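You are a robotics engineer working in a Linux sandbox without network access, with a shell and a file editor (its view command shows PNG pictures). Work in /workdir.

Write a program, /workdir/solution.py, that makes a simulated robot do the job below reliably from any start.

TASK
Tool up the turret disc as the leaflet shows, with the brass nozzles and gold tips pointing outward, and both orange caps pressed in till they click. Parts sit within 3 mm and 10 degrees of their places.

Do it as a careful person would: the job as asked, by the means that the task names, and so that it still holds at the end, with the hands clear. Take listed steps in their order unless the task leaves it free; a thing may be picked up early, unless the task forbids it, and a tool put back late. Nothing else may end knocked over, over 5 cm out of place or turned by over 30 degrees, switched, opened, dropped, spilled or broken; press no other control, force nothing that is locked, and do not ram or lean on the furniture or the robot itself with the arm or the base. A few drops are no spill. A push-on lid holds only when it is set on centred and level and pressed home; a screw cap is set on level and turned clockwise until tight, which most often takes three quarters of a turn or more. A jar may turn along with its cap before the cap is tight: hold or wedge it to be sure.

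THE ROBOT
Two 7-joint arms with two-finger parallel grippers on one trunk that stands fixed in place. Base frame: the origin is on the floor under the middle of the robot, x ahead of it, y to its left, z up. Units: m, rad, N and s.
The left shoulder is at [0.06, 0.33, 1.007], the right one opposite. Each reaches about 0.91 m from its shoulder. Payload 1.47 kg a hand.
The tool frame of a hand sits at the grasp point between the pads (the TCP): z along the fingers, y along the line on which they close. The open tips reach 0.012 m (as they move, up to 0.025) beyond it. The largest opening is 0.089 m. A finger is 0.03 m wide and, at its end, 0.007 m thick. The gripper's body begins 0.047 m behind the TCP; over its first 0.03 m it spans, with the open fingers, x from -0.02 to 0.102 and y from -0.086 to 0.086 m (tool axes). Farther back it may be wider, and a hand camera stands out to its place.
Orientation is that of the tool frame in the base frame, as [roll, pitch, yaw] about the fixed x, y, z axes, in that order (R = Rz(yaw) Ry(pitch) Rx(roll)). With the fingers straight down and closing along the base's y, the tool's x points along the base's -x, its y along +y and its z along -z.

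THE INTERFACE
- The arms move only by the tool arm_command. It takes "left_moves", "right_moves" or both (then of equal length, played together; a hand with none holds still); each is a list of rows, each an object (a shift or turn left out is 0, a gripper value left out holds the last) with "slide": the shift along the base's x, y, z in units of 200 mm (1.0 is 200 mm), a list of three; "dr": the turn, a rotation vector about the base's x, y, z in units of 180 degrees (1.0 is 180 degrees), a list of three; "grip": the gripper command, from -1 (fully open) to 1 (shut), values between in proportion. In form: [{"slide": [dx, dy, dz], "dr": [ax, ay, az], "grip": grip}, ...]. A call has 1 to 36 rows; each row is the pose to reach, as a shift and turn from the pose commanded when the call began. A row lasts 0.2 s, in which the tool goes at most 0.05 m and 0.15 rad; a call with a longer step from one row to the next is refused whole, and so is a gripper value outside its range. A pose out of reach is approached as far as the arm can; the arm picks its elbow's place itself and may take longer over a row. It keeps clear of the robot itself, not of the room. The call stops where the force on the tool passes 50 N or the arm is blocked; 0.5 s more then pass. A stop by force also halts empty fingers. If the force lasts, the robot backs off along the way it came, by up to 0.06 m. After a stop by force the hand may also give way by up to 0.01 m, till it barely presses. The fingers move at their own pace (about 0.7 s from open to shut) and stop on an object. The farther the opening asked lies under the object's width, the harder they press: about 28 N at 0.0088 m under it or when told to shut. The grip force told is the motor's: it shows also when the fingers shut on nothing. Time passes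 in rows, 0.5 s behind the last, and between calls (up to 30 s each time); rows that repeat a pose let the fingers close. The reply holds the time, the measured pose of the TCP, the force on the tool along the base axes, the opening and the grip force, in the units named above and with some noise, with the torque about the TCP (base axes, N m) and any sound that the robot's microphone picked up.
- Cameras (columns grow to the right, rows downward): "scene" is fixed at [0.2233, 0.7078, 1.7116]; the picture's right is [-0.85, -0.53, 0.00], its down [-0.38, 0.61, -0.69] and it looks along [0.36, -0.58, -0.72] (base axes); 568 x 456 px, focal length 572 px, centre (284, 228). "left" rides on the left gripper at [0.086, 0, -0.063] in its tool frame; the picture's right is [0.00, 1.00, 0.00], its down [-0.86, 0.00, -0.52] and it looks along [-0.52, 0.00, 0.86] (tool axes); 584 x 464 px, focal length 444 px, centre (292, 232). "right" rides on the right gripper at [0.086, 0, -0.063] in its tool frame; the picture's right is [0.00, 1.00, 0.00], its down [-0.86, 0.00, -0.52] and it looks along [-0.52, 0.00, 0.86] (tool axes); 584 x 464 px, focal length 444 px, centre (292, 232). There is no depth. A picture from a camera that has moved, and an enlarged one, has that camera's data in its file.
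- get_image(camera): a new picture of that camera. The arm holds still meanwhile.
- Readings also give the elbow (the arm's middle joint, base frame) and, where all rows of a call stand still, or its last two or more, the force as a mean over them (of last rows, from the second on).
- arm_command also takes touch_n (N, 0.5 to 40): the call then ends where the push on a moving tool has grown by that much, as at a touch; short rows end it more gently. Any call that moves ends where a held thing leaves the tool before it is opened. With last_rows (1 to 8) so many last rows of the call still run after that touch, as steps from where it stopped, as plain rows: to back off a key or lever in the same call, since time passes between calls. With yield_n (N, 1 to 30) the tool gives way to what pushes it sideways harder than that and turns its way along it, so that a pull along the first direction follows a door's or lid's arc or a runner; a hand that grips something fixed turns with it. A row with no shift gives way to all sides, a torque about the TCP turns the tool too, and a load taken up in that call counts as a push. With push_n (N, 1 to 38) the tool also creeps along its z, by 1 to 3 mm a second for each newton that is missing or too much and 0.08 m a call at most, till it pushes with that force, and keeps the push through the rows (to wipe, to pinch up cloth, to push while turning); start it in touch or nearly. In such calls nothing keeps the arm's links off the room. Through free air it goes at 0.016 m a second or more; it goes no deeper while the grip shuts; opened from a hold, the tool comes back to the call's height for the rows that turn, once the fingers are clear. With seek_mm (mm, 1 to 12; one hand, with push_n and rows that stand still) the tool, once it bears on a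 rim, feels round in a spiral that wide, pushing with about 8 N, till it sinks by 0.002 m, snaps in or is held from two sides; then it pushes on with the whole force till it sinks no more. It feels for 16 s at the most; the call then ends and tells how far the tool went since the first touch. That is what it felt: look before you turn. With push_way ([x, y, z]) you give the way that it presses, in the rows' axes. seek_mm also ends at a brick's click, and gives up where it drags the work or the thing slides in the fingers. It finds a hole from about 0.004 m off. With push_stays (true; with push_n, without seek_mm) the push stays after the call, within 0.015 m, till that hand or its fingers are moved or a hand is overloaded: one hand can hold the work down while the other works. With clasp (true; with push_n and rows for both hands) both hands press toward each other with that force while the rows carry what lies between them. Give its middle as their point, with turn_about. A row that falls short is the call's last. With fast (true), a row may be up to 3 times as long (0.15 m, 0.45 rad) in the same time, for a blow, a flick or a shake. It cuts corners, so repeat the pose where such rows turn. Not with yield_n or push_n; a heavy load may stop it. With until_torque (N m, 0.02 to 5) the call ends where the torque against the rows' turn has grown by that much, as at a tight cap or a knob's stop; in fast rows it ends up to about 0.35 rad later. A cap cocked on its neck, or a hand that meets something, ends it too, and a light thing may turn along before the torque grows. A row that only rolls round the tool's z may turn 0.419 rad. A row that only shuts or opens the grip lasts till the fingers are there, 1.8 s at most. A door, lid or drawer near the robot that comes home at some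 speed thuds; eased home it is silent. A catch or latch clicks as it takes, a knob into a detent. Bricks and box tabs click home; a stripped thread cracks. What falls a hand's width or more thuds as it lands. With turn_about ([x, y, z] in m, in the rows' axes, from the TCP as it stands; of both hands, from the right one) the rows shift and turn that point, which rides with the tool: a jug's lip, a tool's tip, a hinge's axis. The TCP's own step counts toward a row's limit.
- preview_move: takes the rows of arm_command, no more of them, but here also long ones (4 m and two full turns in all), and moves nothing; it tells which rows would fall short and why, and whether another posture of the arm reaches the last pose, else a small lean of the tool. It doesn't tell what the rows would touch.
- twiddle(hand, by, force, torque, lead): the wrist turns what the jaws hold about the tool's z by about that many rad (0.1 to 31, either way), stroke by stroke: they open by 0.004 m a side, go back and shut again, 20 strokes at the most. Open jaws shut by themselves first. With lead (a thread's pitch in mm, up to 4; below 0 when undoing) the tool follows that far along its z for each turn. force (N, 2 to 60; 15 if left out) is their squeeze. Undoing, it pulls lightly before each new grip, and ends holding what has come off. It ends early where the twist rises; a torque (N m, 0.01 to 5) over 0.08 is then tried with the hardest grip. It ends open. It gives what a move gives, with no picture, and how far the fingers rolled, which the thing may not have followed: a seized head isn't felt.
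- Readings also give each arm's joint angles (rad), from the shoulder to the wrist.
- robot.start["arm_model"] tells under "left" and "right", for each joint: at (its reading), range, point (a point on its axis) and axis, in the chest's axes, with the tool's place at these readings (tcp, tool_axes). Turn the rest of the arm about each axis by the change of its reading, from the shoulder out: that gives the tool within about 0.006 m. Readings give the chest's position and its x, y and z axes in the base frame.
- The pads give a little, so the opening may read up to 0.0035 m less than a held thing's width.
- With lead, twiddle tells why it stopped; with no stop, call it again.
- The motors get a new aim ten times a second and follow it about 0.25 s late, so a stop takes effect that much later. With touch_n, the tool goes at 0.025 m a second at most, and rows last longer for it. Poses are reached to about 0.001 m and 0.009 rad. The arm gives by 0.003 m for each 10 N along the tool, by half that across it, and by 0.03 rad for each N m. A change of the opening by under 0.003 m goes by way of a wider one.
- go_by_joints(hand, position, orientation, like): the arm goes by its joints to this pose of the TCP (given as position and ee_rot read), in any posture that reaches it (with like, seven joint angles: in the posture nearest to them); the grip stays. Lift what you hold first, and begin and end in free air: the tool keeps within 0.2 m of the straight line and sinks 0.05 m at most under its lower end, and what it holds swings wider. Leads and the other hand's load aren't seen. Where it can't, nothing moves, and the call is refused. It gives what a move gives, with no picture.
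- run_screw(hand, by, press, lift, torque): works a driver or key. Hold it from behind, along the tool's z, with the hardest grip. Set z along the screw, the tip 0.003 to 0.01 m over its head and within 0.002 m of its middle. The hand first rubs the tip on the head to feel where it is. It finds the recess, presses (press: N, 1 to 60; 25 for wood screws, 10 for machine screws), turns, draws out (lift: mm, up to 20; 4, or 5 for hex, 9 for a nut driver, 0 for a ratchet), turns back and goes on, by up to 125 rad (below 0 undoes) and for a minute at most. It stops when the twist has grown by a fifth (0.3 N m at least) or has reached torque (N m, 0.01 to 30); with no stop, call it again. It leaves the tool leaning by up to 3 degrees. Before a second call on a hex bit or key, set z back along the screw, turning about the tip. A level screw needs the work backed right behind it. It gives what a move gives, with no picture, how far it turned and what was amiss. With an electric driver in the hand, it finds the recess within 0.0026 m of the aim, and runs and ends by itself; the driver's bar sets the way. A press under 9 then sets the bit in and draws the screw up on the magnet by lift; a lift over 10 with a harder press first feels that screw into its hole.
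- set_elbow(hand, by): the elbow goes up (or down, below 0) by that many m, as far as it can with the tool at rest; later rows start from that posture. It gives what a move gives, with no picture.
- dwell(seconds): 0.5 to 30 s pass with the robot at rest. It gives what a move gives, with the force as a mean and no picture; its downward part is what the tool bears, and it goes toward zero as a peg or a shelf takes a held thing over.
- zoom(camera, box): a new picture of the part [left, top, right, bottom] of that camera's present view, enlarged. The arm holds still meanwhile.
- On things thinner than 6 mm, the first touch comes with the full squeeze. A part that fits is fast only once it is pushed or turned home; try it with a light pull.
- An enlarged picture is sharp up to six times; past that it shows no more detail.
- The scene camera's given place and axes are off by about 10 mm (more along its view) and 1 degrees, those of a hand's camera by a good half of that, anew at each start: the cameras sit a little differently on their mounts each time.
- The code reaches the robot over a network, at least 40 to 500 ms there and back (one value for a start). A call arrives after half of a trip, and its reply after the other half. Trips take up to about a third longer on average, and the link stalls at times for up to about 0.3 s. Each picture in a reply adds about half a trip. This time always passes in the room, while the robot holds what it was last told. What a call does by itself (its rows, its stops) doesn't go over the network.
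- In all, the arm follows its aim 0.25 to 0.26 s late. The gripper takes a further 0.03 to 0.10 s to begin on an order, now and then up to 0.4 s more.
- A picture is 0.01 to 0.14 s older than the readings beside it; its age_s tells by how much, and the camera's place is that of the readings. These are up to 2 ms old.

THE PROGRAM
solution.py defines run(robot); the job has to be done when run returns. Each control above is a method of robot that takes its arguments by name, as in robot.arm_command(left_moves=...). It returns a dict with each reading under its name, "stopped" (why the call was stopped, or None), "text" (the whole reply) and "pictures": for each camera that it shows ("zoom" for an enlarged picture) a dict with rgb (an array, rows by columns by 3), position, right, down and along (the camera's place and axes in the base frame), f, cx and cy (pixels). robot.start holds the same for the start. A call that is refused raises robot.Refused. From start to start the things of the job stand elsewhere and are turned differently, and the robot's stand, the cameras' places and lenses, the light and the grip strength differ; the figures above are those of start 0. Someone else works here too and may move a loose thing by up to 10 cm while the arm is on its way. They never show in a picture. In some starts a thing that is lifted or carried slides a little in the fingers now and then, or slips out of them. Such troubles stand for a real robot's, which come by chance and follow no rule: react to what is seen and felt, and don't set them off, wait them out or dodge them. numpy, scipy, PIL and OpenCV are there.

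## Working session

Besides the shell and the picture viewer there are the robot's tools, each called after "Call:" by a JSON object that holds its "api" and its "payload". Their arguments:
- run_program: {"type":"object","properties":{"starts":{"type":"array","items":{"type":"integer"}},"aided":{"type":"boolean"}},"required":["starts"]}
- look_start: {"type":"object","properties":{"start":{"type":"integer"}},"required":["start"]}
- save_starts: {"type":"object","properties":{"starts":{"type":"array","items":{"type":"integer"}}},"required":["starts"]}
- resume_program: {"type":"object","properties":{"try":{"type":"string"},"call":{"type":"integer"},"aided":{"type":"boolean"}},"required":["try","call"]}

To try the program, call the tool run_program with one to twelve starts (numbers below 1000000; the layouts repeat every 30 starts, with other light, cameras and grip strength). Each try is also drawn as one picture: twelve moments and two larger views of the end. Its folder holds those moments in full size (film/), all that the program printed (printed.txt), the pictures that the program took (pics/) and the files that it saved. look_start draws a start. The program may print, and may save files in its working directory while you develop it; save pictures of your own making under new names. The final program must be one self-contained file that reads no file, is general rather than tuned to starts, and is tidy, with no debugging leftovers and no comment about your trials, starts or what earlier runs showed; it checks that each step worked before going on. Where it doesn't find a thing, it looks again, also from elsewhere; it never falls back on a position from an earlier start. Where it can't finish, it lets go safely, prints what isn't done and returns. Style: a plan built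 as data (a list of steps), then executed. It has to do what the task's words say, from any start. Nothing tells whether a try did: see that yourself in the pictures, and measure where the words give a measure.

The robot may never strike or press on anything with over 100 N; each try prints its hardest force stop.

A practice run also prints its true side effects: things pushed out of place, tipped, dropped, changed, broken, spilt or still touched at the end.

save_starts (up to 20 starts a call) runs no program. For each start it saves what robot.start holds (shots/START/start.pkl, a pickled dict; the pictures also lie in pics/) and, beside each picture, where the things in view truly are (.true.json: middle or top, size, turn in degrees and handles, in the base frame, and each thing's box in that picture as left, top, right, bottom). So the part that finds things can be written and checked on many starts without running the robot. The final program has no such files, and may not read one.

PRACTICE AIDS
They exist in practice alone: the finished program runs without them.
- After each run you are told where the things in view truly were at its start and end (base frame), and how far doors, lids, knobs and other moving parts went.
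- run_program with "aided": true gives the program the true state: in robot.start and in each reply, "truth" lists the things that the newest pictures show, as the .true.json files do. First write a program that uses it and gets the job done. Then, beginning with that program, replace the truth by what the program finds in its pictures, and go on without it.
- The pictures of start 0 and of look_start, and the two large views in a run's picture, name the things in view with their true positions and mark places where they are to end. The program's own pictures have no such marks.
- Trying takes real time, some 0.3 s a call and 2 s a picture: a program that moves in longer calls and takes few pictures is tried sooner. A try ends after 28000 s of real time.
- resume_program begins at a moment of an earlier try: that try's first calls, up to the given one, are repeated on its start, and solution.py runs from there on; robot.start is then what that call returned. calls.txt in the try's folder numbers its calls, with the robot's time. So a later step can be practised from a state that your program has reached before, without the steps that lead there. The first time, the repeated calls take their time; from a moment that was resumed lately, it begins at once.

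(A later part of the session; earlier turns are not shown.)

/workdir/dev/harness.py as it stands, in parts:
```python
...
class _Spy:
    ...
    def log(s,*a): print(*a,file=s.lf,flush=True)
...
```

Call:
{"api": "run_program", "payload": {"starts": [30,31,32,33,34,35,36,37,38,39,40,41], "aided": true}}

```text
start 30: the program ran to its end; ended at 794 s after 301 calls; force stops 0; side effects: none; picture: runs/025_start30/film.png
truly, at the start (base frame, m): round holder middle [0.598, 0.4, 0.781], turned 180.0 degrees; square holder middle [0.598, 0.318, 0.781], turned -90.0 degrees; round holder middle [0.598, 0.24, 0.781], turned 90.0 degrees; square holder middle [0.681, 0.4, 0.781], turned 180.0 degrees; round holder middle [0.683, 0.32, 0.781], turned 0.0 degrees; square holder middle [0.681, 0.24, 0.781], turned 180.0 degrees; red sleeve middle [0.585, -0.32, 0.768], turned -90.0 degrees; spot drill middle [0.755, -0.245, 0.785], turned -90.0 degrees; yellow sleeve middle [0.585, -0.395, 0.768], turned -90.0 degrees; twist drill middle [0.755, -0.32, 0.8], turned -90.0 degrees; green sleeve middle [0.585, -0.245, 0.768], turned -90.0 degrees; reamer middle [0.755, -0.395, 0.793], turned -90.0 degrees; roughing tool middle [0.663, -0.395, 0.79], turned 180.0 degrees; finishing tool middle [0.663, -0.245, 0.79], turned 180.0 degrees; chamfering tool middle [0.663, -0.32, 0.79], turned 180.0 degrees; blanking cap middle [0.8, 0.355, 0.762], turned 180.0 degrees
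truly, at the end (base frame, m): round holder middle [0.57, 0.0, 0.797], turned -180.0 degrees; square holder middle [0.752, -0.001, 0.797], turned 0.0 degrees; round holder middle [0.724, 0.063, 0.797], turned 45.0 degrees; square holder middle [0.595, 0.065, 0.797], turned 135.0 degrees; round holder middle [0.724, -0.064, 0.797], turned -50.0 degrees; square holder middle [0.595, -0.065, 0.797], turned -135.0 degrees; red sleeve middle [0.57, 0.0, 0.826], turned -70.0 degrees; spot drill middle [0.57, 0.0, 0.841], turned -50.0 degrees; yellow sleeve middle [0.724, 0.063, 0.826], turned -44.0 degrees; twist drill middle [0.724, 0.063, 0.856], turned -56.0 degrees; green sleeve middle [0.724, -0.064, 0.826], turned -115.0 degrees; reamer middle [0.724, -0.064, 0.849], turned -55.0 degrees; roughing tool middle [0.593, 0.068, 0.846], turned 135.0 degrees; finishing tool middle [0.757, 0.0, 0.846], turned 0.0 degrees; chamfering tool middle [0.592, -0.068, 0.846], turned -135.0 degrees; blanking cap middle [0.66, -0.09, 0.798], turned 161.0 degrees
The disc is tooled up.

start 31: the program ran to its end; ended at 748 s after 301 calls; force stops 0; side effects: none; picture: runs/025_start31/film.png
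truly, at the start (base frame, m): round holder middle [0.597, 0.4, 0.781], turned -180.0 degrees; square holder middle [0.597, 0.318, 0.781], turned -90.0 degrees; round holder middle [0.598, 0.24, 0.781], turned 90.0 degrees; square holder middle [0.68, 0.4, 0.781], turned -180.0 degrees; round holder middle [0.682, 0.32, 0.781], turned 0.0 degrees; square holder middle [0.68, 0.24, 0.781], turned -180.0 degrees; red sleeve middle [0.585, -0.32, 0.768], turned -90.0 degrees; spot drill middle [0.755, -0.245, 0.785], turned -90.0 degrees; yellow sleeve middle [0.585, -0.395, 0.768], turned -90.0 degrees; twist drill middle [0.755, -0.32, 0.8], turned -90.0 degrees; green sleeve middle [0.585, -0.245, 0.768], turned -90.0 degrees; reamer middle [0.755, -0.395, 0.793], turned -90.0 degrees; roughing tool middle [0.663, -0.395, 0.79], turned -180.0 degrees; finishing tool middle [0.663, -0.245, 0.79], turned -180.0 degrees; chamfering tool middle [0.663, -0.32, 0.79], turned -180.0 degrees; blanking cap middle [0.8, 0.355, 0.762], turned 180.0 degrees
truly, at the end (base frame, m): round holder middle [0.57, 0.0, 0.797], turned 180.0 degrees; square holder middle [0.752, 0.0, 0.797], turned 0.0 degrees; round holder middle [0.724, 0.063, 0.797], turned 46.0 degrees; square holder middle [0.595, 0.065, 0.797], turned 135.0 degrees; round holder middle [0.723, -0.064, 0.797], turned -41.0 degrees; square holder middle [0.595, -0.065, 0.797], turned -135.0 degrees; red sleeve middle [0.571, 0.0, 0.826], turned -70.0 degrees; spot drill middle [0.57, 0.0, 0.841], turned -50.0 degrees; yellow sleeve middle [0.724, 0.064, 0.826], turned -44.0 degrees; twist drill middle [0.724, 0.064, 0.856], turned -55.0 degrees; green sleeve middle [0.723, -0.064, 0.826], turned -109.0 degrees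; reamer middle [0.723, -0.063, 0.849], turned -50.0 degrees; roughing tool middle [0.592, 0.068, 0.846], turned 135.0 degrees; finishing tool middle [0.757, 0.0, 0.846], turned 0.0 degrees; chamfering tool middle [0.592, -0.068, 0.846], turned -135.0 degrees; blanking cap middle [0.66, 0.09, 0.798], turned 130.0 degrees
The disc is tooled up.

start 32: the program ran to its end; ended at 741 s after 303 calls; force stops 0; side effects: none; picture: runs/025_start32/film.png
truly, at the start (base frame, m): round holder middle [0.598, 0.4, 0.781], turned 180.0 degrees; square holder middle [0.598, 0.318, 0.781], turned -90.0 degrees; round holder middle [0.598, 0.24, 0.781], turned 90.0 degrees; square holder middle [0.681, 0.4, 0.781], turned 180.0 degrees; round holder middle [0.683, 0.32, 0.781], turned 0.0 degrees; square holder middle [0.681, 0.24, 0.781], turned 180.0 degrees; red sleeve middle [0.585, -0.32, 0.768], turned -90.0 degrees; spot drill middle [0.755, -0.245, 0.785], turned -90.0 degrees; yellow sleeve middle [0.585, -0.395, 0.768], turned -90.0 degrees; twist drill middle [0.755, -0.32, 0.8], turned -90.0 degrees; green sleeve middle [0.585, -0.245, 0.768], turned -90.0 degrees; reamer middle [0.755, -0.395, 0.793], turned -90.0 degrees; roughing tool middle [0.663, -0.395, 0.79], turned 180.0 degrees; finishing tool middle [0.663, -0.245, 0.79], turned 180.0 degrees; chamfering tool middle [0.663, -0.32, 0.79], turned 180.0 degrees; blanking cap middle [0.8, 0.355, 0.762], turned 180.0 degrees
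truly, at the end (base frame, m): round holder middle [0.57, 0.0, 0.797], turned 180.0 degrees; square holder middle [0.752, 0.0, 0.797], turned 0.0 degrees; round holder middle [0.724, 0.063, 0.797], turned 45.0 degrees; square holder middle [0.595, -0.065, 0.797], turned -136.0 degrees; round holder middle [0.724, -0.064, 0.797], turned -44.0 degrees; square holder middle [0.595, 0.065, 0.797], turned 135.0 degrees; red sleeve middle [0.57, 0.0, 0.826], turned -70.0 degrees; spot drill middle [0.57, 0.001, 0.841], turned -50.0 degrees; yellow sleeve middle [0.724, 0.063, 0.826], turned -45.0 degrees; twist drill middle [0.723, 0.063, 0.856], turned -55.0 degrees; green sleeve middle [0.724, -0.063, 0.826], turned -116.0 degrees; reamer middle [0.724, -0.063, 0.849], turned -55.0 degrees; roughing tool middle [0.592, 0.068, 0.846], turned 135.0 degrees; finishing tool middle [0.757, 0.0, 0.846], turned 0.0 degrees; chamfering tool middle [0.591, -0.068, 0.846], turned -136.0 degrees; blanking cap middle [0.66, -0.09, 0.798], turned 120.0 degrees
The disc is tooled up.

start 33: the program ran to its end; ended at 755 s after 303 calls; force stops 0; side effects: none; picture: runs/025_start33/film.png
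truly, at the start (base frame, m): round holder middle [0.598, 0.4, 0.781], turned 180.0 degrees; square holder middle [0.598, 0.318, 0.781], turned -90.0 degrees; round holder middle [0.598, 0.24, 0.781], turned 90.0 degrees; square holder middle [0.681, 0.4, 0.781], turned 180.0 degrees; round holder middle [0.683, 0.32, 0.781], turned 0.0 degrees; square holder middle [0.681, 0.24, 0.781], turned 180.0 degrees; red sleeve middle [0.585, -0.32, 0.768], turned -90.0 degrees; spot drill middle [0.755, -0.245, 0.785], turned -90.0 degrees; yellow sleeve middle [0.585, -0.395, 0.768], turned -90.0 degrees; twist drill middle [0.755, -0.32, 0.8], turned -90.0 degrees; green sleeve middle [0.585, -0.245, 0.768], turned -90.0 degrees; reamer middle [0.755, -0.395, 0.793], turned -90.0 degrees; roughing tool middle [0.663, -0.395, 0.79], turned 180.0 degrees; finishing tool middle [0.663, -0.245, 0.79], turned 180.0 degrees; chamfering tool middle [0.663, -0.32, 0.79], turned 180.0 degrees; blanking cap middle [0.8, 0.355, 0.762], turned 180.0 degrees
truly, at the end (base frame, m): round holder middle [0.57, 0.0, 0.797], turned 179.0 degrees; square holder middle [0.752, 0.0, 0.797], turned 0.0 degrees; round holder middle [0.724, 0.064, 0.797], turned 47.0 degrees; square holder middle [0.595, 0.065, 0.797], turned 135.0 degrees; round holder middle [0.724, -0.064, 0.797], turned -45.0 degrees; square holder middle [0.595, -0.065, 0.797], turned -133.0 degrees; red sleeve middle [0.57, 0.0, 0.826], turned -71.0 degrees; spot drill middle [0.57, 0.0, 0.841], turned -50.0 degrees; yellow sleeve middle [0.724, 0.064, 0.826], turned -44.0 degrees; twist drill middle [0.724, 0.063, 0.856], turned -55.0 degrees; green sleeve middle [0.724, -0.064, 0.826], turned -116.0 degrees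; reamer middle [0.724, -0.064, 0.849], turned -55.0 degrees; roughing tool middle [0.592, 0.068, 0.846], turned 135.0 degrees; finishing tool middle [0.756, 0.001, 0.846], turned 0.0 degrees; chamfering tool middle [0.592, -0.068, 0.846], turned -133.0 degrees; blanking cap middle [0.66, -0.09, 0.798], turned 120.0 degrees
The disc is tooled up.

start 34: the program ran to its end; ended at 781 s after 315 calls; force stops 0; side effects: none; picture: runs/025_start34/film.png
truly, at the start (base frame, m): round holder middle [0.597, 0.4, 0.781], turned -180.0 degrees; square holder middle [0.597, 0.318, 0.781], turned -90.0 degrees; round holder middle [0.598, 0.24, 0.781], turned 90.0 degrees; square holder middle [0.68, 0.4, 0.781], turned -180.0 degrees; round holder middle [0.682, 0.32, 0.781], turned 0.0 degrees; square holder middle [0.68, 0.24, 0.781], turned -180.0 degrees; red sleeve middle [0.585, -0.32, 0.768], turned -90.0 degrees; spot drill middle [0.755, -0.245, 0.785], turned -90.0 degrees; yellow sleeve middle [0.585, -0.395, 0.768], turned -90.0 degrees; twist drill middle [0.755, -0.32, 0.8], turned -90.0 degrees; green sleeve middle [0.585, -0.245, 0.768], turned -90.0 degrees; reamer middle [0.755, -0.395, 0.793], turned -90.0 degrees; roughing tool middle [0.663, -0.395, 0.79], turned -180.0 degrees; finishing tool middle [0.663, -0.245, 0.79], turned -180.0 degrees; chamfering tool middle [0.663, -0.32, 0.79], turned -180.0 degrees; blanking cap middle [0.8, 0.355, 0.762], turned 180.0 degrees
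truly, at the end (base frame, m): round holder middle [0.57, 0.0, 0.797], turned 180.0 degrees; square holder middle [0.752, 0.0, 0.797], turned 2.0 degrees; square holder middle [0.595, 0.065, 0.797], turned 135.0 degrees; round holder middle [0.724, -0.063, 0.797], turned -46.0 degrees; square holder middle [0.595, -0.065, 0.797], turned -134.0 degrees; green sleeve middle [0.724, -0.063, 0.826], turned -116.0 degrees; reamer middle [0.724, -0.063, 0.849], turned -55.0 degrees; roughing tool middle [0.592, 0.068, 0.846], turned 135.0 degrees; finishing tool middle [0.757, 0.0, 0.846], turned 0.0 degrees; chamfering tool middle [0.591, -0.068, 0.846], turned -134.0 degrees; blanking cap middle [0.66, -0.09, 0.798], turned 150.0 degrees
The disc is tooled up.

start 35: the program ran to its end; ended at 779 s after 302 calls; force stops 0; side effects: none; picture: runs/025_start35/film.png
truly, at the start (base frame, m): round holder middle [0.597, 0.4, 0.781], turned -180.0 degrees; square holder middle [0.597, 0.318, 0.781], turned -90.0 degrees; round holder middle [0.598, 0.24, 0.781], turned 90.0 degrees; square holder middle [0.68, 0.4, 0.781], turned -180.0 degrees; round holder middle [0.682, 0.32, 0.781], turned 0.0 degrees; square holder middle [0.68, 0.24, 0.781], turned -180.0 degrees; red sleeve middle [0.585, -0.32, 0.768], turned -90.0 degrees; spot drill middle [0.755, -0.245, 0.785], turned -90.0 degrees; twist drill middle [0.755, -0.32, 0.8], turned -90.0 degrees; green sleeve middle [0.585, -0.245, 0.768], turned -90.0 degrees; reamer middle [0.755, -0.395, 0.793], turned -90.0 degrees; roughing tool middle [0.663, -0.395, 0.79], turned -180.0 degrees; finishing tool middle [0.663, -0.245, 0.79], turned -180.0 degrees; chamfering tool middle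 [0.663, -0.32, 0.79], turned -180.0 degrees; blanking cap middle [0.8, 0.355, 0.762], turned 180.0 degrees; blanking cap middle [0.8, 0.285, 0.762], turned 180.0 degrees
truly, at the end (base frame, m): round holder middle [0.57, 0.0, 0.797], turned 179.0 degrees; square holder middle [0.752, 0.0, 0.797], turned 0.0 degrees; round holder middle [0.723, 0.063, 0.797], turned 45.0 degrees; square holder middle [0.595, -0.065, 0.797], turned -135.0 degrees; round holder middle [0.724, -0.064, 0.797], turned -47.0 degrees; square holder middle [0.595, 0.065, 0.797], turned 135.0 degrees; red sleeve middle [0.57, 0.0, 0.826], turned -69.0 degrees; spot drill middle [0.57, 0.0, 0.841], turned -50.0 degrees; yellow sleeve middle [0.723, 0.063, 0.826], turned -34.0 degrees; twist drill middle [0.724, 0.063, 0.856], turned -56.0 degrees; green sleeve middle [0.724, -0.064, 0.826], turned -116.0 degrees; reamer middle [0.724, -0.064, 0.849], turned -56.0 degrees; roughing tool middle [0.593, 0.069, 0.846], turned 134.0 degrees; finishing tool middle [0.757, -0.001, 0.846], turned 0.0 degrees; chamfering tool middle [0.592, -0.068, 0.846], turned -136.0 degrees; blanking cap middle [0.66, -0.09, 0.798], turned 150.0 degrees
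The disc is tooled up.

start 36: the program ran to its end; ended at 874 s after 320 calls; force stops 0; side effects: none; picture: runs/025_start36/film.png
truly, at the start (base frame, m): round holder middle [0.598, 0.4, 0.781], turned 180.0 degrees; square holder middle [0.598, 0.318, 0.781], turned -90.0 degrees; round holder middle [0.598, 0.24, 0.781], turned 90.0 degrees; square holder middle [0.681, 0.4, 0.781], turned 180.0 degrees; round holder middle [0.683, 0.32, 0.781], turned 0.0 degrees; square holder middle [0.681, 0.24, 0.781], turned 180.0 degrees; red sleeve middle [0.585, -0.32, 0.768], turned -90.0 degrees; spot drill middle [0.755, -0.245, 0.785], turned -90.0 degrees; yellow sleeve middle [0.585, -0.395, 0.768], turned -90.0 degrees; twist drill middle [0.755, -0.32, 0.8], turned -90.0 degrees; green sleeve middle [0.585, -0.245, 0.768], turned -90.0 degrees; reamer middle [0.755, -0.395, 0.793], turned -90.0 degrees; roughing tool middle [0.663, -0.395, 0.79], turned 180.0 degrees; finishing tool middle [0.663, -0.245, 0.79], turned 180.0 degrees; chamfering tool middle [0.663, -0.32, 0.79], turned 180.0 degrees; blanking cap middle [0.8, 0.355, 0.762], turned 180.0 degrees
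truly, at the end (base frame, m): round holder middle [0.57, 0.0, 0.797], turned -179.0 degrees; square holder middle [0.752, -0.001, 0.797], turned 0.0 degrees; square holder middle [0.595, 0.065, 0.797], turned 135.0 degrees; round holder middle [0.723, -0.064, 0.797], turned -45.0 degrees; square holder middle [0.595, -0.066, 0.797], turned -135.0 degrees; red sleeve middle [0.57, 0.0, 0.826], turned -71.0 degrees; spot drill middle [0.569, 0.0, 0.841], turned -50.0 degrees; twist drill middle [0.724, 0.063, 0.856], turned -55.0 degrees; green sleeve middle [0.723, -0.064, 0.826], turned -115.0 degrees; reamer middle [0.723, -0.064, 0.849], turned -55.0 degrees; finishing tool middle [0.756, -0.001, 0.846], turned 0.0 degrees; chamfering tool middle [0.592, -0.069, 0.846], turned -135.0 degrees; blanking cap middle [0.66, -0.09, 0.798], turned 150.0 degrees
roughing tool at station 2: the right arm did not get there (stopped in row 1 (right hand): the held thing left the tool; the commanded pose is now the measured one)
The disc is tooled up.

start 37: the program ran to its end; ended at 1026 s after 344 calls; force stops 0; side effects: none; picture: runs/025_start37/film.png
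truly, at the start (base frame, m): round holder middle [0.598, 0.4, 0.781], turned 180.0 degrees; square holder middle [0.598, 0.318, 0.781], turned -90.0 degrees; round holder middle [0.598, 0.24, 0.781], turned 90.0 degrees; square holder middle [0.681, 0.4, 0.781], turned 180.0 degrees; round holder middle [0.683, 0.32, 0.781], turned 0.0 degrees; square holder middle [0.681, 0.24, 0.781], turned 180.0 degrees; red sleeve middle [0.585, -0.32, 0.768], turned -90.0 degrees; spot drill middle [0.755, -0.245, 0.785], turned -90.0 degrees; yellow sleeve middle [0.585, -0.395, 0.768], turned -90.0 degrees; twist drill middle [0.755, -0.32, 0.8], turned -90.0 degrees; green sleeve middle [0.585, -0.245, 0.768], turned -90.0 degrees; reamer middle [0.755, -0.395, 0.793], turned -90.0 degrees; roughing tool middle [0.663, -0.395, 0.79], turned 180.0 degrees; finishing tool middle [0.663, -0.245, 0.79], turned 180.0 degrees; chamfering tool middle [0.663, -0.32, 0.79], turned 180.0 degrees; blanking cap middle [0.8, 0.355, 0.762], turned 180.0 degrees
truly, at the end (base frame, m): round holder middle [0.57, 0.0, 0.797], turned -179.0 degrees; square holder middle [0.752, 0.0, 0.797], turned 0.0 degrees; round holder middle [0.724, 0.063, 0.797], turned 46.0 degrees; square holder middle [0.595, 0.065, 0.797], turned 137.0 degrees; round holder middle [0.724, -0.064, 0.797], turned -45.0 degrees; square holder middle [0.595, -0.065, 0.797], turned -135.0 degrees; red sleeve middle [0.57, 0.0, 0.826], turned -70.0 degrees; spot drill middle [0.57, 0.0, 0.841], turned -66.0 degrees; yellow sleeve middle [0.724, 0.064, 0.826], turned -44.0 degrees; twist drill middle [0.724, 0.064, 0.856], turned -55.0 degrees; green sleeve middle [0.724, -0.064, 0.826], turned -115.0 degrees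; reamer middle [0.723, -0.064, 0.849], turned -55.0 degrees; roughing tool middle [0.592, 0.068, 0.846], turned 136.0 degrees; finishing tool middle [0.757, 0.0, 0.846], turned 0.0 degrees; chamfering tool middle [0.592, -0.068, 0.846], turned -135.0 degrees; blanking cap middle [0.66, -0.09, 0.798], turned 150.0 degrees
spot drill at station 1: the right arm did not get there (stopped in row 1 (right hand): the held thing left the tool; the commanded pose is now the measured one)
The disc is tooled up.

start 38: the program ran to its end; ended at 868 s after 322 calls; force stops 0; side effects: none; picture: runs/025_start38/film.png
truly, at the start (base frame, m): round holder middle [0.598, 0.4, 0.781], turned 180.0 degrees; square holder middle [0.598, 0.318, 0.781], turned -90.0 degrees; round holder middle [0.598, 0.24, 0.781], turned 90.0 degrees; square holder middle [0.681, 0.4, 0.781], turned 180.0 degrees; round holder middle [0.683, 0.32, 0.781], turned 0.0 degrees; square holder middle [0.681, 0.24, 0.781], turned 180.0 degrees; red sleeve middle [0.585, -0.32, 0.768], turned -90.0 degrees; spot drill middle [0.755, -0.245, 0.785], turned -90.0 degrees; yellow sleeve middle [0.585, -0.395, 0.768], turned -90.0 degrees; twist drill middle [0.755, -0.32, 0.8], turned -90.0 degrees; green sleeve middle [0.585, -0.245, 0.768], turned -90.0 degrees; reamer middle [0.755, -0.395, 0.793], turned -90.0 degrees; roughing tool middle [0.663, -0.395, 0.79], turned 180.0 degrees; finishing tool middle [0.663, -0.245, 0.79], turned 180.0 degrees; chamfering tool middle [0.663, -0.32, 0.79], turned 180.0 degrees; blanking cap middle [0.8, 0.355, 0.762], turned 180.0 degrees
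truly, at the end (base frame, m): round holder middle [0.57, 0.0, 0.797], turned -179.0 degrees; square holder middle [0.752, -0.001, 0.797], turned 0.0 degrees; round holder middle [0.724, 0.063, 0.797], turned 45.0 degrees; square holder middle [0.595, -0.066, 0.797], turned -135.0 degrees; round holder middle [0.724, -0.064, 0.797], turned -43.0 degrees; square holder middle [0.595, 0.065, 0.797], turned 135.0 degrees; red sleeve middle [0.57, -0.001, 0.826], turned -70.0 degrees; spot drill middle [0.57, -0.001, 0.841], turned -50.0 degrees; yellow sleeve middle [0.724, 0.063, 0.826], turned -35.0 degrees; twist drill middle [0.724, 0.063, 0.856], turned -55.0 degrees; green sleeve middle [0.724, -0.065, 0.826], turned -115.0 degrees; reamer middle [0.724, -0.065, 0.849], turned -55.0 degrees; roughing tool middle [0.592, 0.068, 0.846], turned 135.0 degrees; finishing tool middle [0.756, -0.001, 0.846], turned 0.0 degrees; chamfering tool middle [0.592, -0.069, 0.846], turned -135.0 degrees; blanking cap middle [0.66, -0.09, 0.798], turned 141.0 degrees
cap at station 7: it did not go in
The disc is tooled up.

start 39: the program ran to its end; ended at 1582 s after 515 calls; force stops 0; side effects: none; picture: runs/025_start39/film.png
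truly, at the start (base frame, m): round holder middle [0.598, 0.4, 0.781], turned 180.0 degrees; square holder middle [0.598, 0.318, 0.781], turned -90.0 degrees; round holder middle [0.598, 0.24, 0.781], turned 90.0 degrees; square holder middle [0.681, 0.4, 0.781], turned 180.0 degrees; round holder middle [0.683, 0.32, 0.781], turned 0.0 degrees; square holder middle [0.681, 0.24, 0.781], turned 180.0 degrees; spot drill middle [0.755, -0.245, 0.785], turned -90.0 degrees; twist drill middle [0.755, -0.32, 0.8], turned -90.0 degrees; reamer middle [0.755, -0.395, 0.793], turned -90.0 degrees; roughing tool middle [0.663, -0.395, 0.79], turned 180.0 degrees; finishing tool middle [0.663, -0.245, 0.79], turned 180.0 degrees; chamfering tool middle [0.663, -0.32, 0.79], turned 180.0 degrees; blanking cap middle [0.8, 0.355, 0.762], turned 180.0 degrees; blanking cap middle [0.8, 0.285, 0.762], turned 180.0 degrees
truly, at the end (base frame, m): round holder middle [0.57, -0.001, 0.797], turned -177.0 degrees; square holder middle [0.752, -0.001, 0.797], turned -1.0 degrees; round holder middle [0.724, -0.064, 0.797], turned -44.0 degrees; square holder middle [0.595, 0.065, 0.797], turned 135.0 degrees; round holder middle [0.724, 0.063, 0.797], turned 43.0 degrees; square holder middle [0.595, -0.065, 0.797], turned -133.0 degrees; red sleeve middle [0.57, -0.001, 0.826], turned -51.0 degrees; spot drill middle [0.57, -0.001, 0.841], turned 169.0 degrees; yellow sleeve middle [0.724, 0.063, 0.826], turned -46.0 degrees; twist drill middle [0.724, 0.063, 0.856], turned -56.0 degrees; green sleeve middle [0.722, -0.061, 0.848], turned -179.0 degrees; reamer middle [0.722, -0.062, 0.849], turned -52.0 degrees; roughing tool middle [0.593, 0.068, 0.846], turned 135.0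 degrees; finishing tool middle [0.757, -0.001, 0.846], turned -1.0 degrees; chamfering tool middle [0.592, -0.068, 0.846], turned -134.0 degrees; blanking cap middle [0.66, -0.09, 0.798], turned 119.0 degrees
round holder at station 4: the left arm did not get there (stopped in row 6 (left hand): the held thing left the tool; the commanded pose is now the measured one)
square holder at station 5: the left arm did not get there (stopped in row 8 (left hand): the held thing left the tool; the commanded pose is now the measured one)
square holder at station 5: the left arm did not get there (stopped in row 6 (left hand): the held thing left the tool; the commanded pose is now the measured one)
green sleeve at station 6: the right arm did not get there (stopped in row 8 (right hand): the held thing left the tool; the commanded pose is now the measured one)
spot drill at station 1: the right arm did not get there (stopped in row 18 (right hand): the held thing left the tool; the commanded pose is now the measured one)
reamer at station 6: it did not go in
Not done: reamer at station 6.

start 40: the program ran to its end; ended at 1184 s after 404 calls; force stops 0; side effects: none; picture: runs/025_start40/film.png
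truly, at the start (base frame, m): round holder middle [0.598, 0.4, 0.781], turned 180.0 degrees; square holder middle [0.598, 0.318, 0.781], turned -90.0 degrees; round holder middle [0.598, 0.24, 0.781], turned 90.0 degrees; square holder middle [0.681, 0.4, 0.781], turned 180.0 degrees; round holder middle [0.683, 0.32, 0.781], turned 0.0 degrees; square holder middle [0.681, 0.24, 0.781], turned 180.0 degrees; red sleeve middle [0.585, -0.32, 0.768], turned -90.0 degrees; spot drill middle [0.755, -0.245, 0.785], turned -90.0 degrees; yellow sleeve middle [0.585, -0.395, 0.768], turned -90.0 degrees; twist drill middle [0.755, -0.32, 0.8], turned -90.0 degrees; green sleeve middle [0.585, -0.245, 0.768], turned -90.0 degrees; reamer middle [0.755, -0.395, 0.793], turned -90.0 degrees; roughing tool middle [0.663, -0.395, 0.79], turned 180.0 degrees; finishing tool middle [0.663, -0.245, 0.79], turned 180.0 degrees; chamfering tool middle [0.663, -0.32, 0.79], turned 180.0 degrees; blanking cap middle [0.8, 0.355, 0.762], turned 180.0 degrees
truly, at the end (base frame, m): round holder middle [0.57, 0.0, 0.797], turned -177.0 degrees; square holder middle [0.752, 0.0, 0.797], turned 0.0 degrees; round holder middle [0.724, 0.063, 0.797], turned 46.0 degrees; square holder middle [0.595, 0.065, 0.797], turned 135.0 degrees; round holder middle [0.724, -0.064, 0.797], turned -45.0 degrees; square holder middle [0.595, -0.066, 0.797], turned -135.0 degrees; red sleeve middle [0.57, 0.0, 0.826], turned -67.0 degrees; spot drill middle [0.57, 0.0, 0.841], turned -68.0 degrees; yellow sleeve middle [0.724, 0.063, 0.826], turned -46.0 degrees; twist drill middle [0.724, 0.063, 0.856], turned -55.0 degrees; green sleeve middle [0.724, -0.064, 0.826], turned -114.0 degrees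; reamer middle [0.724, -0.064, 0.849], turned -55.0 degrees; roughing tool middle [0.592, 0.068, 0.846], turned 135.0 degrees; finishing tool middle [0.756, -0.001, 0.846], turned -1.0 degrees; chamfering tool middle [0.592, -0.069, 0.846], turned -135.0 degrees; blanking cap middle [0.66, -0.09, 0.798], turned 158.0 degrees
spot drill at station 1: the right arm did not get there (stopped in row 5 (right hand): the held thing left the tool; the commanded pose is now the measured one)
The disc is tooled up.

start 41: the program ran to its end; ended at 719 s after 300 calls; force stops 0; side effects: none; picture: runs/025_start41/film.png
truly, at the start (base frame, m): round holder middle [0.598, 0.4, 0.781], turned 180.0 degrees; square holder middle [0.598, 0.318, 0.781], turned -90.0 degrees; round holder middle [0.598, 0.24, 0.781], turned 90.0 degrees; square holder middle [0.681, 0.4, 0.781], turned 180.0 degrees; round holder middle [0.683, 0.32, 0.781], turned 0.0 degrees; square holder middle [0.681, 0.24, 0.781], turned 180.0 degrees; red sleeve middle [0.585, -0.32, 0.768], turned -90.0 degrees; spot drill middle [0.755, -0.245, 0.785], turned -90.0 degrees; yellow sleeve middle [0.585, -0.395, 0.768], turned -90.0 degrees; twist drill middle [0.755, -0.32, 0.8], turned -90.0 degrees; green sleeve middle [0.585, -0.245, 0.768], turned -90.0 degrees; reamer middle [0.755, -0.395, 0.793], turned -90.0 degrees; roughing tool middle [0.663, -0.395, 0.79], turned 180.0 degrees; finishing tool middle [0.663, -0.245, 0.79], turned 180.0 degrees; chamfering tool middle [0.663, -0.32, 0.79], turned 180.0 degrees; blanking cap middle [0.8, 0.355, 0.762], turned 180.0 degrees
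truly, at the end (base frame, m): round holder middle [0.57, 0.0, 0.797], turned -179.0 degrees; square holder middle [0.752, -0.001, 0.797], turned 0.0 degrees; square holder middle [0.595, 0.065, 0.797], turned 134.0 degrees; round holder middle [0.723, -0.064, 0.797], turned -44.0 degrees; square holder middle [0.595, -0.065, 0.797], turned -135.0 degrees; yellow sleeve middle [0.724, 0.063, 0.826], turned -45.0 degrees; twist drill middle [0.724, 0.063, 0.856], turned -55.0 degrees; green sleeve middle [0.724, -0.064, 0.826], turned -116.0 degrees; reamer middle [0.724, -0.064, 0.849], turned -55.0 degrees; roughing tool middle [0.593, 0.068, 0.846], turned 134.0 degrees; finishing tool middle [0.757, -0.001, 0.846], turned 0.0 degrees; chamfering tool middle [0.591, -0.068, 0.846], turned -135.0 degrees; blanking cap middle [0.66, -0.09, 0.798], turned 150.0 degrees; blanking cap middle [0.66, 0.09, 0.798], turned 140.0 degrees
The disc is tooled up.
```

```bash
cd /workdir; grep -v "^loose\|^slab" runs/025_start39/log.txt | awk '/errand ===== green sleeve/{f=1} /errand ===== spot/{f=0} f' | grep -v "pic " | sed 's/ q \[.*\]//' | cut -c1-210 | head -90
```

```text
errand ===== green sleeve at station 6 right [ 0.5851 -0.2446  0.7497] tilt 0 head 10 lean 20 glean 20 spare 22 gcost 0.2 w 28.0
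  #255 754.2 arm_co r n=24  p [0.5017, -0.3762, 1.0514] F [0.4, -0.8, -1.0] gap 0.0404  
  #256 755.5 arm_co r n=2  p [0.4997, -0.3806, 1.0514] F [0.1, -0.2, -0.7] gap 0.0404  
  #257 756.6 go_by_ r n=0  p [0.4999, -0.3801, 1.0518] F [-0.1, -0.2, 0.2] gap 0.0404  
  #258 760.9 arm_co r n=17  p [0.5573, -0.2494, 0.8718] F [0.7, 0.4, 1.0] gap 0.0495  
hover d [-0.4 -1.3  0.1] rot [0. 0. 0.] s 0.94 TRUE [0.3 0.9 0.2] -90.0 0 (0 0)
  #260 763.3 arm_co r n=5  p [0.573, -0.2465, 0.8296] F [0.6, 0.8, 0.1] gap 0.0495  
  #261 765.8 arm_co r n=8 {'touch_n': 8} p [0.5829, -0.2441, 0.8015] F [-0.1, 0.3, -0.8] gap 0.0495  
  #262 767.2 arm_co r n=2  p [0.5829, -0.2448, 0.8021] F [0.6, -0.6, 0.3] gap 0.0285  
  #263 769.0 arm_co r n=5  p [0.5832, -0.245, 0.8313] F [0.7, 0.9, -0.7] gap 0.0285  
  #264 771.4 arm_co r n=18  p [0.5831, -0.2445, 0.9128] F [-0.4, 0.7, -0.3] gap 0.0001 stopped in row 8 (right hand): the held thing left the tool; the comma 
EXC Retry the right arm did not get there (stopped in row 8 (right hand): the held thing left the tool; the commanded pose is now the measured one)
  #265 774.3 dwell l n=0 {'seconds': 2} p [0.5004, 0.38, 1.0523] F [0.1, -0.1, -0.1] gap 0.0336  
  #266 779.9 arm_co r n=24  p [0.6443, -0.3192, 1.002] F [1.2, 0.0, 1.3] gap 0.0890  
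  #267 780.9 arm_co r n=1  p [0.6441, -0.319, 1.002] F [0.1, -0.8, -0.4] gap 0.0890  
  #269 786.4 arm_co r n=20  p [0.6561, -0.2406, 1.012] F [0.3, -0.1, 0.7] gap 0.0890  
  #271 789.8 arm_co r n=10  p [0.5411, -0.2589, 1.0212] F [0.4, 0.7, -0.3] gap 0.0890  
  #273 795.6 arm_co r n=22  p [0.6218, -0.1684, 1.0014] F [-0.5, -1.0, -0.3] gap 0.0890  
errand ===== green sleeve at station 6 right [ 0.6314 -0.2744  0.7497] tilt 0 head 0 lean 20 glean 20 spare 22 gcost 0.2 w 27.9
  #275 816.4 arm_co r n=24  p [0.5001, -0.3796, 1.0524] F [-0.5, -0.5, 0.6] gap 0.0890  
  #276 817.4 go_by_ r n=0  p [0.5002, -0.3796, 1.0524] F [-1.7, 0.1, 0.5] gap 0.0890  
  #277 821.6 arm_co r n=17  p [0.6037, -0.2747, 0.8722] F [-0.7, -0.2, -0.4] gap 0.0499  
hover d [-0.1 -0.3  0. ] rot [0. 0. 0.] s 0.43 TRUE [ 0.7  0.7 22.3] -164.0 180 (0 0)
  #279 824.1 arm_co r n=5  p [0.6192, -0.2746, 0.8298] F [0.2, -0.2, 0.0] gap 0.0499  
  #280 826.5 arm_co r n=8 {'touch_n': 8} p [0.629, -0.2742, 0.8016] F [0.5, 0.1, -0.5] gap 0.0499  
  #281 828.1 arm_co r n=2  p [0.629, -0.274, 0.802] F [-0.7, -0.2, 0.0] gap 0.0280  
  #282 830.0 arm_co r n=5  p [0.6284, -0.2744, 0.832] F [0.3, 0.4, -0.6] gap 0.0280  
  #283 834.6 arm_co r n=19  p [0.7211, -0.0642, 0.9041] F [-0.6, 0.8, -0.4] gap 0.0280  
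  #284 838.1 arm_co r n=13 {'touch_n': 8} p [0.7218, -0.0634, 0.8598] F [-1.3, -1.5, 5.6] gap 0.0280  
down [ 1.   0.4 -0.2]
  #285 839.9 arm_co r n=2  p [0.7218, -0.0633, 0.8598] F [-0.7, -1.0, 0.2] gap 0.0404  
  #286 842.0 arm_co r n=6  p [0.6981, -0.0575, 0.9197] F [-1.1, 0.6, 0.7] gap 0.0404  
seated d [-0.5  0.3  0.1] rot [0. 0. 0.] s 0.26 TRUE [ 1.4  0.2 22.2] -179.0 180 (-45 0)
  #288 848.2 arm_co r n=24  p [0.6781, -0.0486, 0.9777] F [1.2, 0.4, 0.1] gap 0.0888  
  #289 850.9 arm_co r n=9  p [0.673, -0.0468, 0.9775] F [0.5, 0.3, 0.5] gap 0.0888  
  #291 856.1 arm_co r n=19  p [0.7082, -0.0844, 0.9801] F [0.4, 0.9, -0.8] gap 0.0888  
  #293 860.9 arm_co r n=17  p [0.7147, -0.0811, 0.9708] F [0.2, 0.4, 0.1] gap 0.0888  
  #295 866.0 arm_co r n=18  p [0.6947, -0.1056, 0.9795] F [-0.7, 0.0, -0.3] gap 0.0888  
seated d [ 0.4 -0.4 -0.7] rot [0. 0. 0.] s 0.40 TRUE [ 0.5  0.9 23.1] -179.0 180 (-45 0)
```

```bash
cd /workdir; cat > dev/s1.py <<'EOF'
import re,glob,sys,collections,numpy as np
D=collections.defaultdict(list)
for d in sorted(sum((glob.glob(a) for a in sys.argv[1:]),[])):
    k=None
    for l in open(d+'/log.txt'):
        m=re.match(r'errand ===== (.*) at station',l)
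        if m: k=m[1]
        m=re.match(r'(hover|seated|held) d \[(.*?)\] rot \[(.*?)\] s ([-\d.]+)',l)
        if m: D[m[1],k].append((float(m[4]),np.linalg.norm(np.array(m[2].split(),float)),np.abs(np.array(m[3].split(),float)).max()))
for k in sorted(D):
    a=np.array(D[k]); print(k,len(a),'s',np.sort(a[:,0])[:4],'med %.2f'%np.median(a[:,0]),'d max %.1f rot %.1f'%(a[:,1].max(),a[:,2].max()))
EOF
python dev/s1.py 'runs/025_*'
```

```text
('held', 'cap') 1 s [0.7] med 0.70 d max 1.7 rot 57.7
('held', 'finishing tool') 1 s [0.66] med 0.66 d max 0.8 rot 0.8
('held', 'reamer') 1 s [0.61] med 0.61 d max 2.9 rot 48.0
('held', 'spot drill') 5 s [0.63 0.65 0.68 0.7 ] med 0.68 d max 2.4 rot 127.2
('hover', 'cap') 24 s [0.86 0.86 0.86 0.86] med 0.88 d max 1.0 rot 0.0
('hover', 'chamfering tool') 12 s [0.68 0.69 0.72 0.74] med 0.76 d max 0.8 rot 0.0
('hover', 'finishing tool') 12 s [0.76 0.81 0.82 0.82] med 0.83 d max 2.4 rot 0.0
('hover', 'green sleeve') 13 s [0.43 0.92 0.94 0.94] med 0.95 d max 1.4 rot 0.0
('hover', 'reamer') 12 s [0.5 0.5 0.5 0.5] med 0.52 d max 1.9 rot 0.0
('hover', 'red sleeve') 12 s [0.91 0.91 0.92 0.92] med 0.93 d max 1.2 rot 0.0
('hover', 'roughing tool') 13 s [0.69 0.72 0.74 0.75] med 0.76 d max 2.0 rot 0.0
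('hover', 'round holder') 37 s [0.72 0.74 0.74 0.74] med 0.81 d max 1.4 rot 0.0
('hover', 'spot drill') 17 s [0.51 0.51 0.52 0.53] med 0.56 d max 1.3 rot 0.0
('hover', 'square holder') 38 s [0.68 0.72 0.73 0.73] med 0.85 d max 2.3 rot 0.0
('hover', 'twist drill') 12 s [0.4  0.48 0.51 0.54] med 0.57 d max 2.2 rot 0.0
('hover', 'yellow sleeve') 12 s [0.94 0.95 0.95 0.95] med 0.96 d max 0.9 rot 0.0
('seated', 'cap') 24 s [0.67 0.86 0.86 0.88] med 0.89 d max 1.3 rot 0.0
('seated', 'chamfering tool') 217 s [0.   0.06 0.31 0.37] med 0.73 d max 2.5 rot 4.8
('seated', 'finishing tool') 12 s [0.79 0.8  0.83 0.83] med 0.84 d max 1.0 rot 0.8
('seated', 'green sleeve') 13 s [0.26 0.4  0.9  0.91] med 0.92 d max 0.9 rot 0.0
('seated', 'reamer') 12 s [0.49 0.5  0.51 0.53] med 0.55 d max 1.3 rot 0.0
('seated', 'red sleeve') 12 s [0.93 0.93 0.93 0.93] med 0.94 d max 1.4 rot 0.0
('seated', 'roughing tool') 12 s [0.6  0.62 0.63 0.63] med 0.66 d max 1.1 rot 1.0
('seated', 'round holder') 36 s [0.73 0.73 0.74 0.75] med 0.79 d max 1.5 rot 3.2
('seated', 'spot drill') 13 s [0.25 0.43 0.47 0.51] med 0.52 d max 1.5 rot 0.0
('seated', 'square holder') 36 s [0.74 0.75 0.75 0.76] med 0.84 d max 0.9 rot 1.9
('seated', 'twist drill') 12 s [0.52 0.53 0.55 0.55] med 0.56 d max 0.9 rot 0.0
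('seated', 'yellow sleeve') 12 s [0.94 0.95 0.95 0.95] med 0.95 d max 0.8 rot 0.0
```

```bash
cd /workdir; for s in 37 38 39 40; do echo == $s; grep -v "^loose\|^slab\|^  #" runs/025_start$s/log.txt | awk '/^EXC/{f=14} f>0{print; f--} /^errand.*tilt [1-9]/{f=6}' | cut -c1-170 | awk '/^seated/{print; skip=1; next} /^EXC/{skip=0} !skip'; done
```

```text
== 37
EXC Retry the right arm did not get there (stopped in row 1 (right hand): the held thing left the tool; the commanded pose is now the measured one)
stray [ 755.8 -245.3  780. ] spot drill p [ 0.7572 -0.2465  0.7468] yaw 6.1 tilt 2.3 s 0.53 TRUE [-1.1  0.4  0.7] -80.0 0 (6 2)
stray close spot drill p [ 0.7567 -0.2458  0.7466] yaw 97.2 tilt 1.1 s 0.51 TRUE [-1.2  0.3  0.9] -80.0 0 (97 1)
errand ===== spot drill at station 1 right [ 0.7567 -0.2458  0.7466] tilt 1 head 7 lean 16 glean 15 spare 22 gcost 0.0 w 12.0
hover d [-0.8  0.4  0.2] rot [0. 0. 0.] s 0.55 TRUE [-0.3 -0.1  0.7] -80.0 0 (97 1)
held d [-1.1 -1.4  1.1] rot [  7.6 -20.8  18.4] s 0.70 TRUE [-0.6  1.   0.5] -86.0 52 (135 52)
down [ 0.3 -0.2 -0.2]
seated d [ 0.2  0.6 -0.1] rot [0. 0. 0.] s 0.55 TRUE [ 0.  -1.1 -0.4] -66.0 0 (180 0)
== 38
EXC Retry it did not go in
held d [1.7 0.1 0. ] rot [27.9 57.7 46.7] s 0.70 TRUE [-0.2  0.8  0. ] 158.0 53 (57 53)
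down [ 1.7 -0.1  1.8]
seated d [0.  0.1 0. ] rot [0. 0. 0.] s 0.91 TRUE [0.1 1.  0.3] 141.0 0 (-90 0)
seated d [ 0.  -0.2  0. ] rot [0. 0. 0.] s 0.95 TRUE [-0.2  0.   0.3] -70.0 0 (180 0)
seated d [-0.4 -0.2  0.1] rot [0. 0. 0.] s 0.96 TRUE [0.4 0.8 0.2] -34.0 0 (45 0)
== 39
EXC Retry the left arm did not get there (stopped in row 6 (left hand): the held thing left the tool; the commanded pose is now the measured one)
errand ===== round holder at station 4 left [0.6833 0.3195 0.7477] tilt 0 head -49 lean 15 glean 15 spare 22 gcost 0.0 w 43.6
hover d [-1.1  0.1  0.3] rot [0. 0. 0.] s 0.79 TRUE [0.8 0.4 0.1] 0.0 0 (1 0)
down [ 0.6  0.8 33. ]
seek [-0.7  1.   6.4]
seated d [-0.6  0.4  0.2] rot [ 0.   0.  -3.2] s 0.83 TRUE [-0.2  0.8  0.2] 42.0 0 (41 0)
EXC Retry the left arm did not get there (stopped in row 8 (left hand): the held thing left the tool; the commanded pose is now the measured one)
errand ===== square holder at station 5 left [0.5977 0.3199 0.7477] tilt 0 head -69 lean 20 glean 20 spare 22 gcost 0.2 w 40.0
hover d [-0.7  0.   0.1] rot [0. 0. 0.] s 0.85 TRUE [ 0.3 -0.1  0.3] -68.0 0 (-69 0)
EXC Retry the left arm did not get there (stopped in row 6 (left hand): the held thing left the tool; the commanded pose is now the measured one)
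errand ===== square holder at station 5 left [0.5974 0.3204 0.7477] tilt 0 head -67 lean 20 glean 20 spare 22 gcost 0.2 w 40.0
hover d [-0.6 -0.1  0. ] rot [0. 0. 0.] s 0.85 TRUE [ 0.4 -0.5  0.3] -67.0 0 (-67 0)
down [-0.2  0.5 33.7]
seek [-0.3  1.1  5.5]
seated d [ 0.3  0.6 -0.1] rot [ 0.   0.  -0.7] s 0.85 TRUE [-0.1  0.5  0.4] -1.0 0 (-1 0)
seated d [-0.4  0.6  0.1] rot [0.  0.  0.1] s 0.81 TRUE [ 1.3 -0.1  0.2] -44.0 0 (-45 0)
EXC Retry the right arm did not get there (stopped in row 8 (right hand): the held thing left the tool; the commanded pose is now the measured one)
errand ===== green sleeve at station 6 right [ 0.6314 -0.2744  0.7497] tilt 0 head 0 lean 20 glean 20 spare 22 gcost 0.2 w 27.9
hover d [-0.1 -0.3  0. ] rot [0. 0. 0.] s 0.43 TRUE [ 0.7  0.7 22.3] -164.0 180 (0 0)
down [ 1.   0.4 -0.2]
seated d [-0.5  0.3  0.1] rot [0. 0. 0.] s 0.26 TRUE [ 1.4  0.2 22.2] -179.0 180 (-45 0)
seated d [ 0.4 -0.4 -0.7] rot [0. 0. 0.] s 0.40 TRUE [ 0.5  0.9 23.1] -179.0 180 (-45 0)
EXC Retry the right arm did not get there (stopped in row 18 (right hand): the held thing left the tool; the commanded pose is now the measured one)
stray [619.9 -14.2 779.7] spot drill p [ 0.6192 -0.148   0.7472] yaw 37.4 tilt 92.6 s 0.55 TRUE [1.  0.7 0.5] 38.0 90 (37 93)
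stray close spot drill p [ 0.6198 -0.1479  0.7443] yaw -142.4 tilt 88.2 s 0.61 TRUE [0.2 0.5 0.5] 38.0 90 (-142 88)
errand ===== spot drill at station 1 right [ 0.6198 -0.1479  0.7443] tilt 88 head -52 lean 2 glean 90 spare 12 gcost 1.6 w 12.0
hover d [-0.2  0.1  0.1] rot [0. 0. 0.] s 0.70 TRUE [0.4 0.4 0.4] 38.0 90 (-142 88)
held d [-0.  -1.6  0.2] rot [ -0.3 110.5 124.9] s 0.65 TRUE [-0.1  0.7  0.3] -149.0 42 (162 43)
errand ===== spot drill at station 1 left [0.5832 0.0181 1.0486] tilt 92 head 3 lean 57 glean 90 spare 22 gcost 0.8 w 12.0
hover d [ 0.7 -0.5 -0.1] rot [0. 0. 0.] s 0.55 TRUE [-0.4  1.4 -0.1] -75.0 92 (90 92)
held d [-0.  -0.3 -0.5] rot [  -0.3  107.8 -127.2] s 0.63 TRUE [-1.1 -0.3  1.1] 158.0 40 (-73 40)
errand ===== spot drill at station 1 right [ 0.6212 -0.0168  1.0503] tilt 44 head 23 lean 48 glean 15 spare 22 gcost 0.0 w 12.0
hover d [-0.7  0.6  0.9] rot [0. 0. 0.] s 0.64 TRUE [ 0.6 -0.2  0.9] 166.0 44 (-72 44)
held d [ 1.1 -1.6  1.4] rot [ 30.  -83.6  71.1] s 0.68 TRUE [-0.7  1.6 -0.1] 148.0 52 (21 52)
down [0.3 0.1 2.8]
seek [ 2.7 -1.6  2.6]
seated d [-0.2 -0.   0.1] rot [0. 0. 0.] s 0.25 TRUE [ 0.5 -1.1 -0.2] 169.0 0 (180 0)
seated d [ 0.2 -1.3 -0.7] rot [0. 0. 0.] s 0.59 TRUE [-0.   0.2  0.5] 169.0 0 (180 0)
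EXC Retry it did not go in
held d [-2.3 -1.3  1.1] rot [ 26.4 -48.   44.8] s 0.61 TRUE [0.4 0.4 0.7] -74.0 54 (78 54)
down [ 0.5  0.2 62.3]
seek [-1.2  3.9 11.2]
seated d [-0.6  0.5  0. ] rot [0. 0. 0.] s 0.54 TRUE [-0.5  2.   0.3] -52.0 0 (-45 0)
seated d [-0.  -0.4 -0.1] rot [ 0.   0.  -0.7] s 0.60 TRUE [0.9 0.2 0.2] 135.0 0 (134 0)
seated d [ 0.  -0.8 -0. ] rot [ 0.   0.  -0.8] s 0.83 TRUE [0.6 0.9 0.1] -1.0 0 (-1 0)
== 40
EXC Retry the right arm did not get there (stopped in row 5 (right hand): the held thing left the tool; the commanded pose is now the measured one)
stray [ 755.4 -244.6  780. ] spot drill p [ 0.7573 -0.2453  0.748 ] yaw -77.1 tilt 1.7 s 0.63 TRUE [-1.2  0.2 -0.5] -93.0 0 (-77 2)
stray close spot drill p [ 0.7537 -0.2451  0.7478] yaw 77.8 tilt 1.2 s 0.51 TRUE [ 0.5  0.1 -0.3] -93.0 0 (78 1)
errand ===== spot drill at station 1 right [ 0.7537 -0.2451  0.7478] tilt 1 head 8 lean 14 glean 15 spare 22 gcost 0.0 w 12.0
hover d [ 0.5 -0.3 -0.2] rot [0. 0. 0.] s 0.58 TRUE [-0.1  0.4 -0.1] -93.0 0 (78 1)
held d [ 0.9 -1.1  1. ] rot [-11.1  32.3 -27.6] s 0.74 TRUE [-0.8  0.1 -1.4] -105.0 52 (28 52)
down [0.3 0.6 1.3]
seated d [ 0.3 -0.1 -0.1] rot [0. 0. 0.] s 0.62 TRUE [-0.7  0.4 -0.4] -68.0 0 (180 0)
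```

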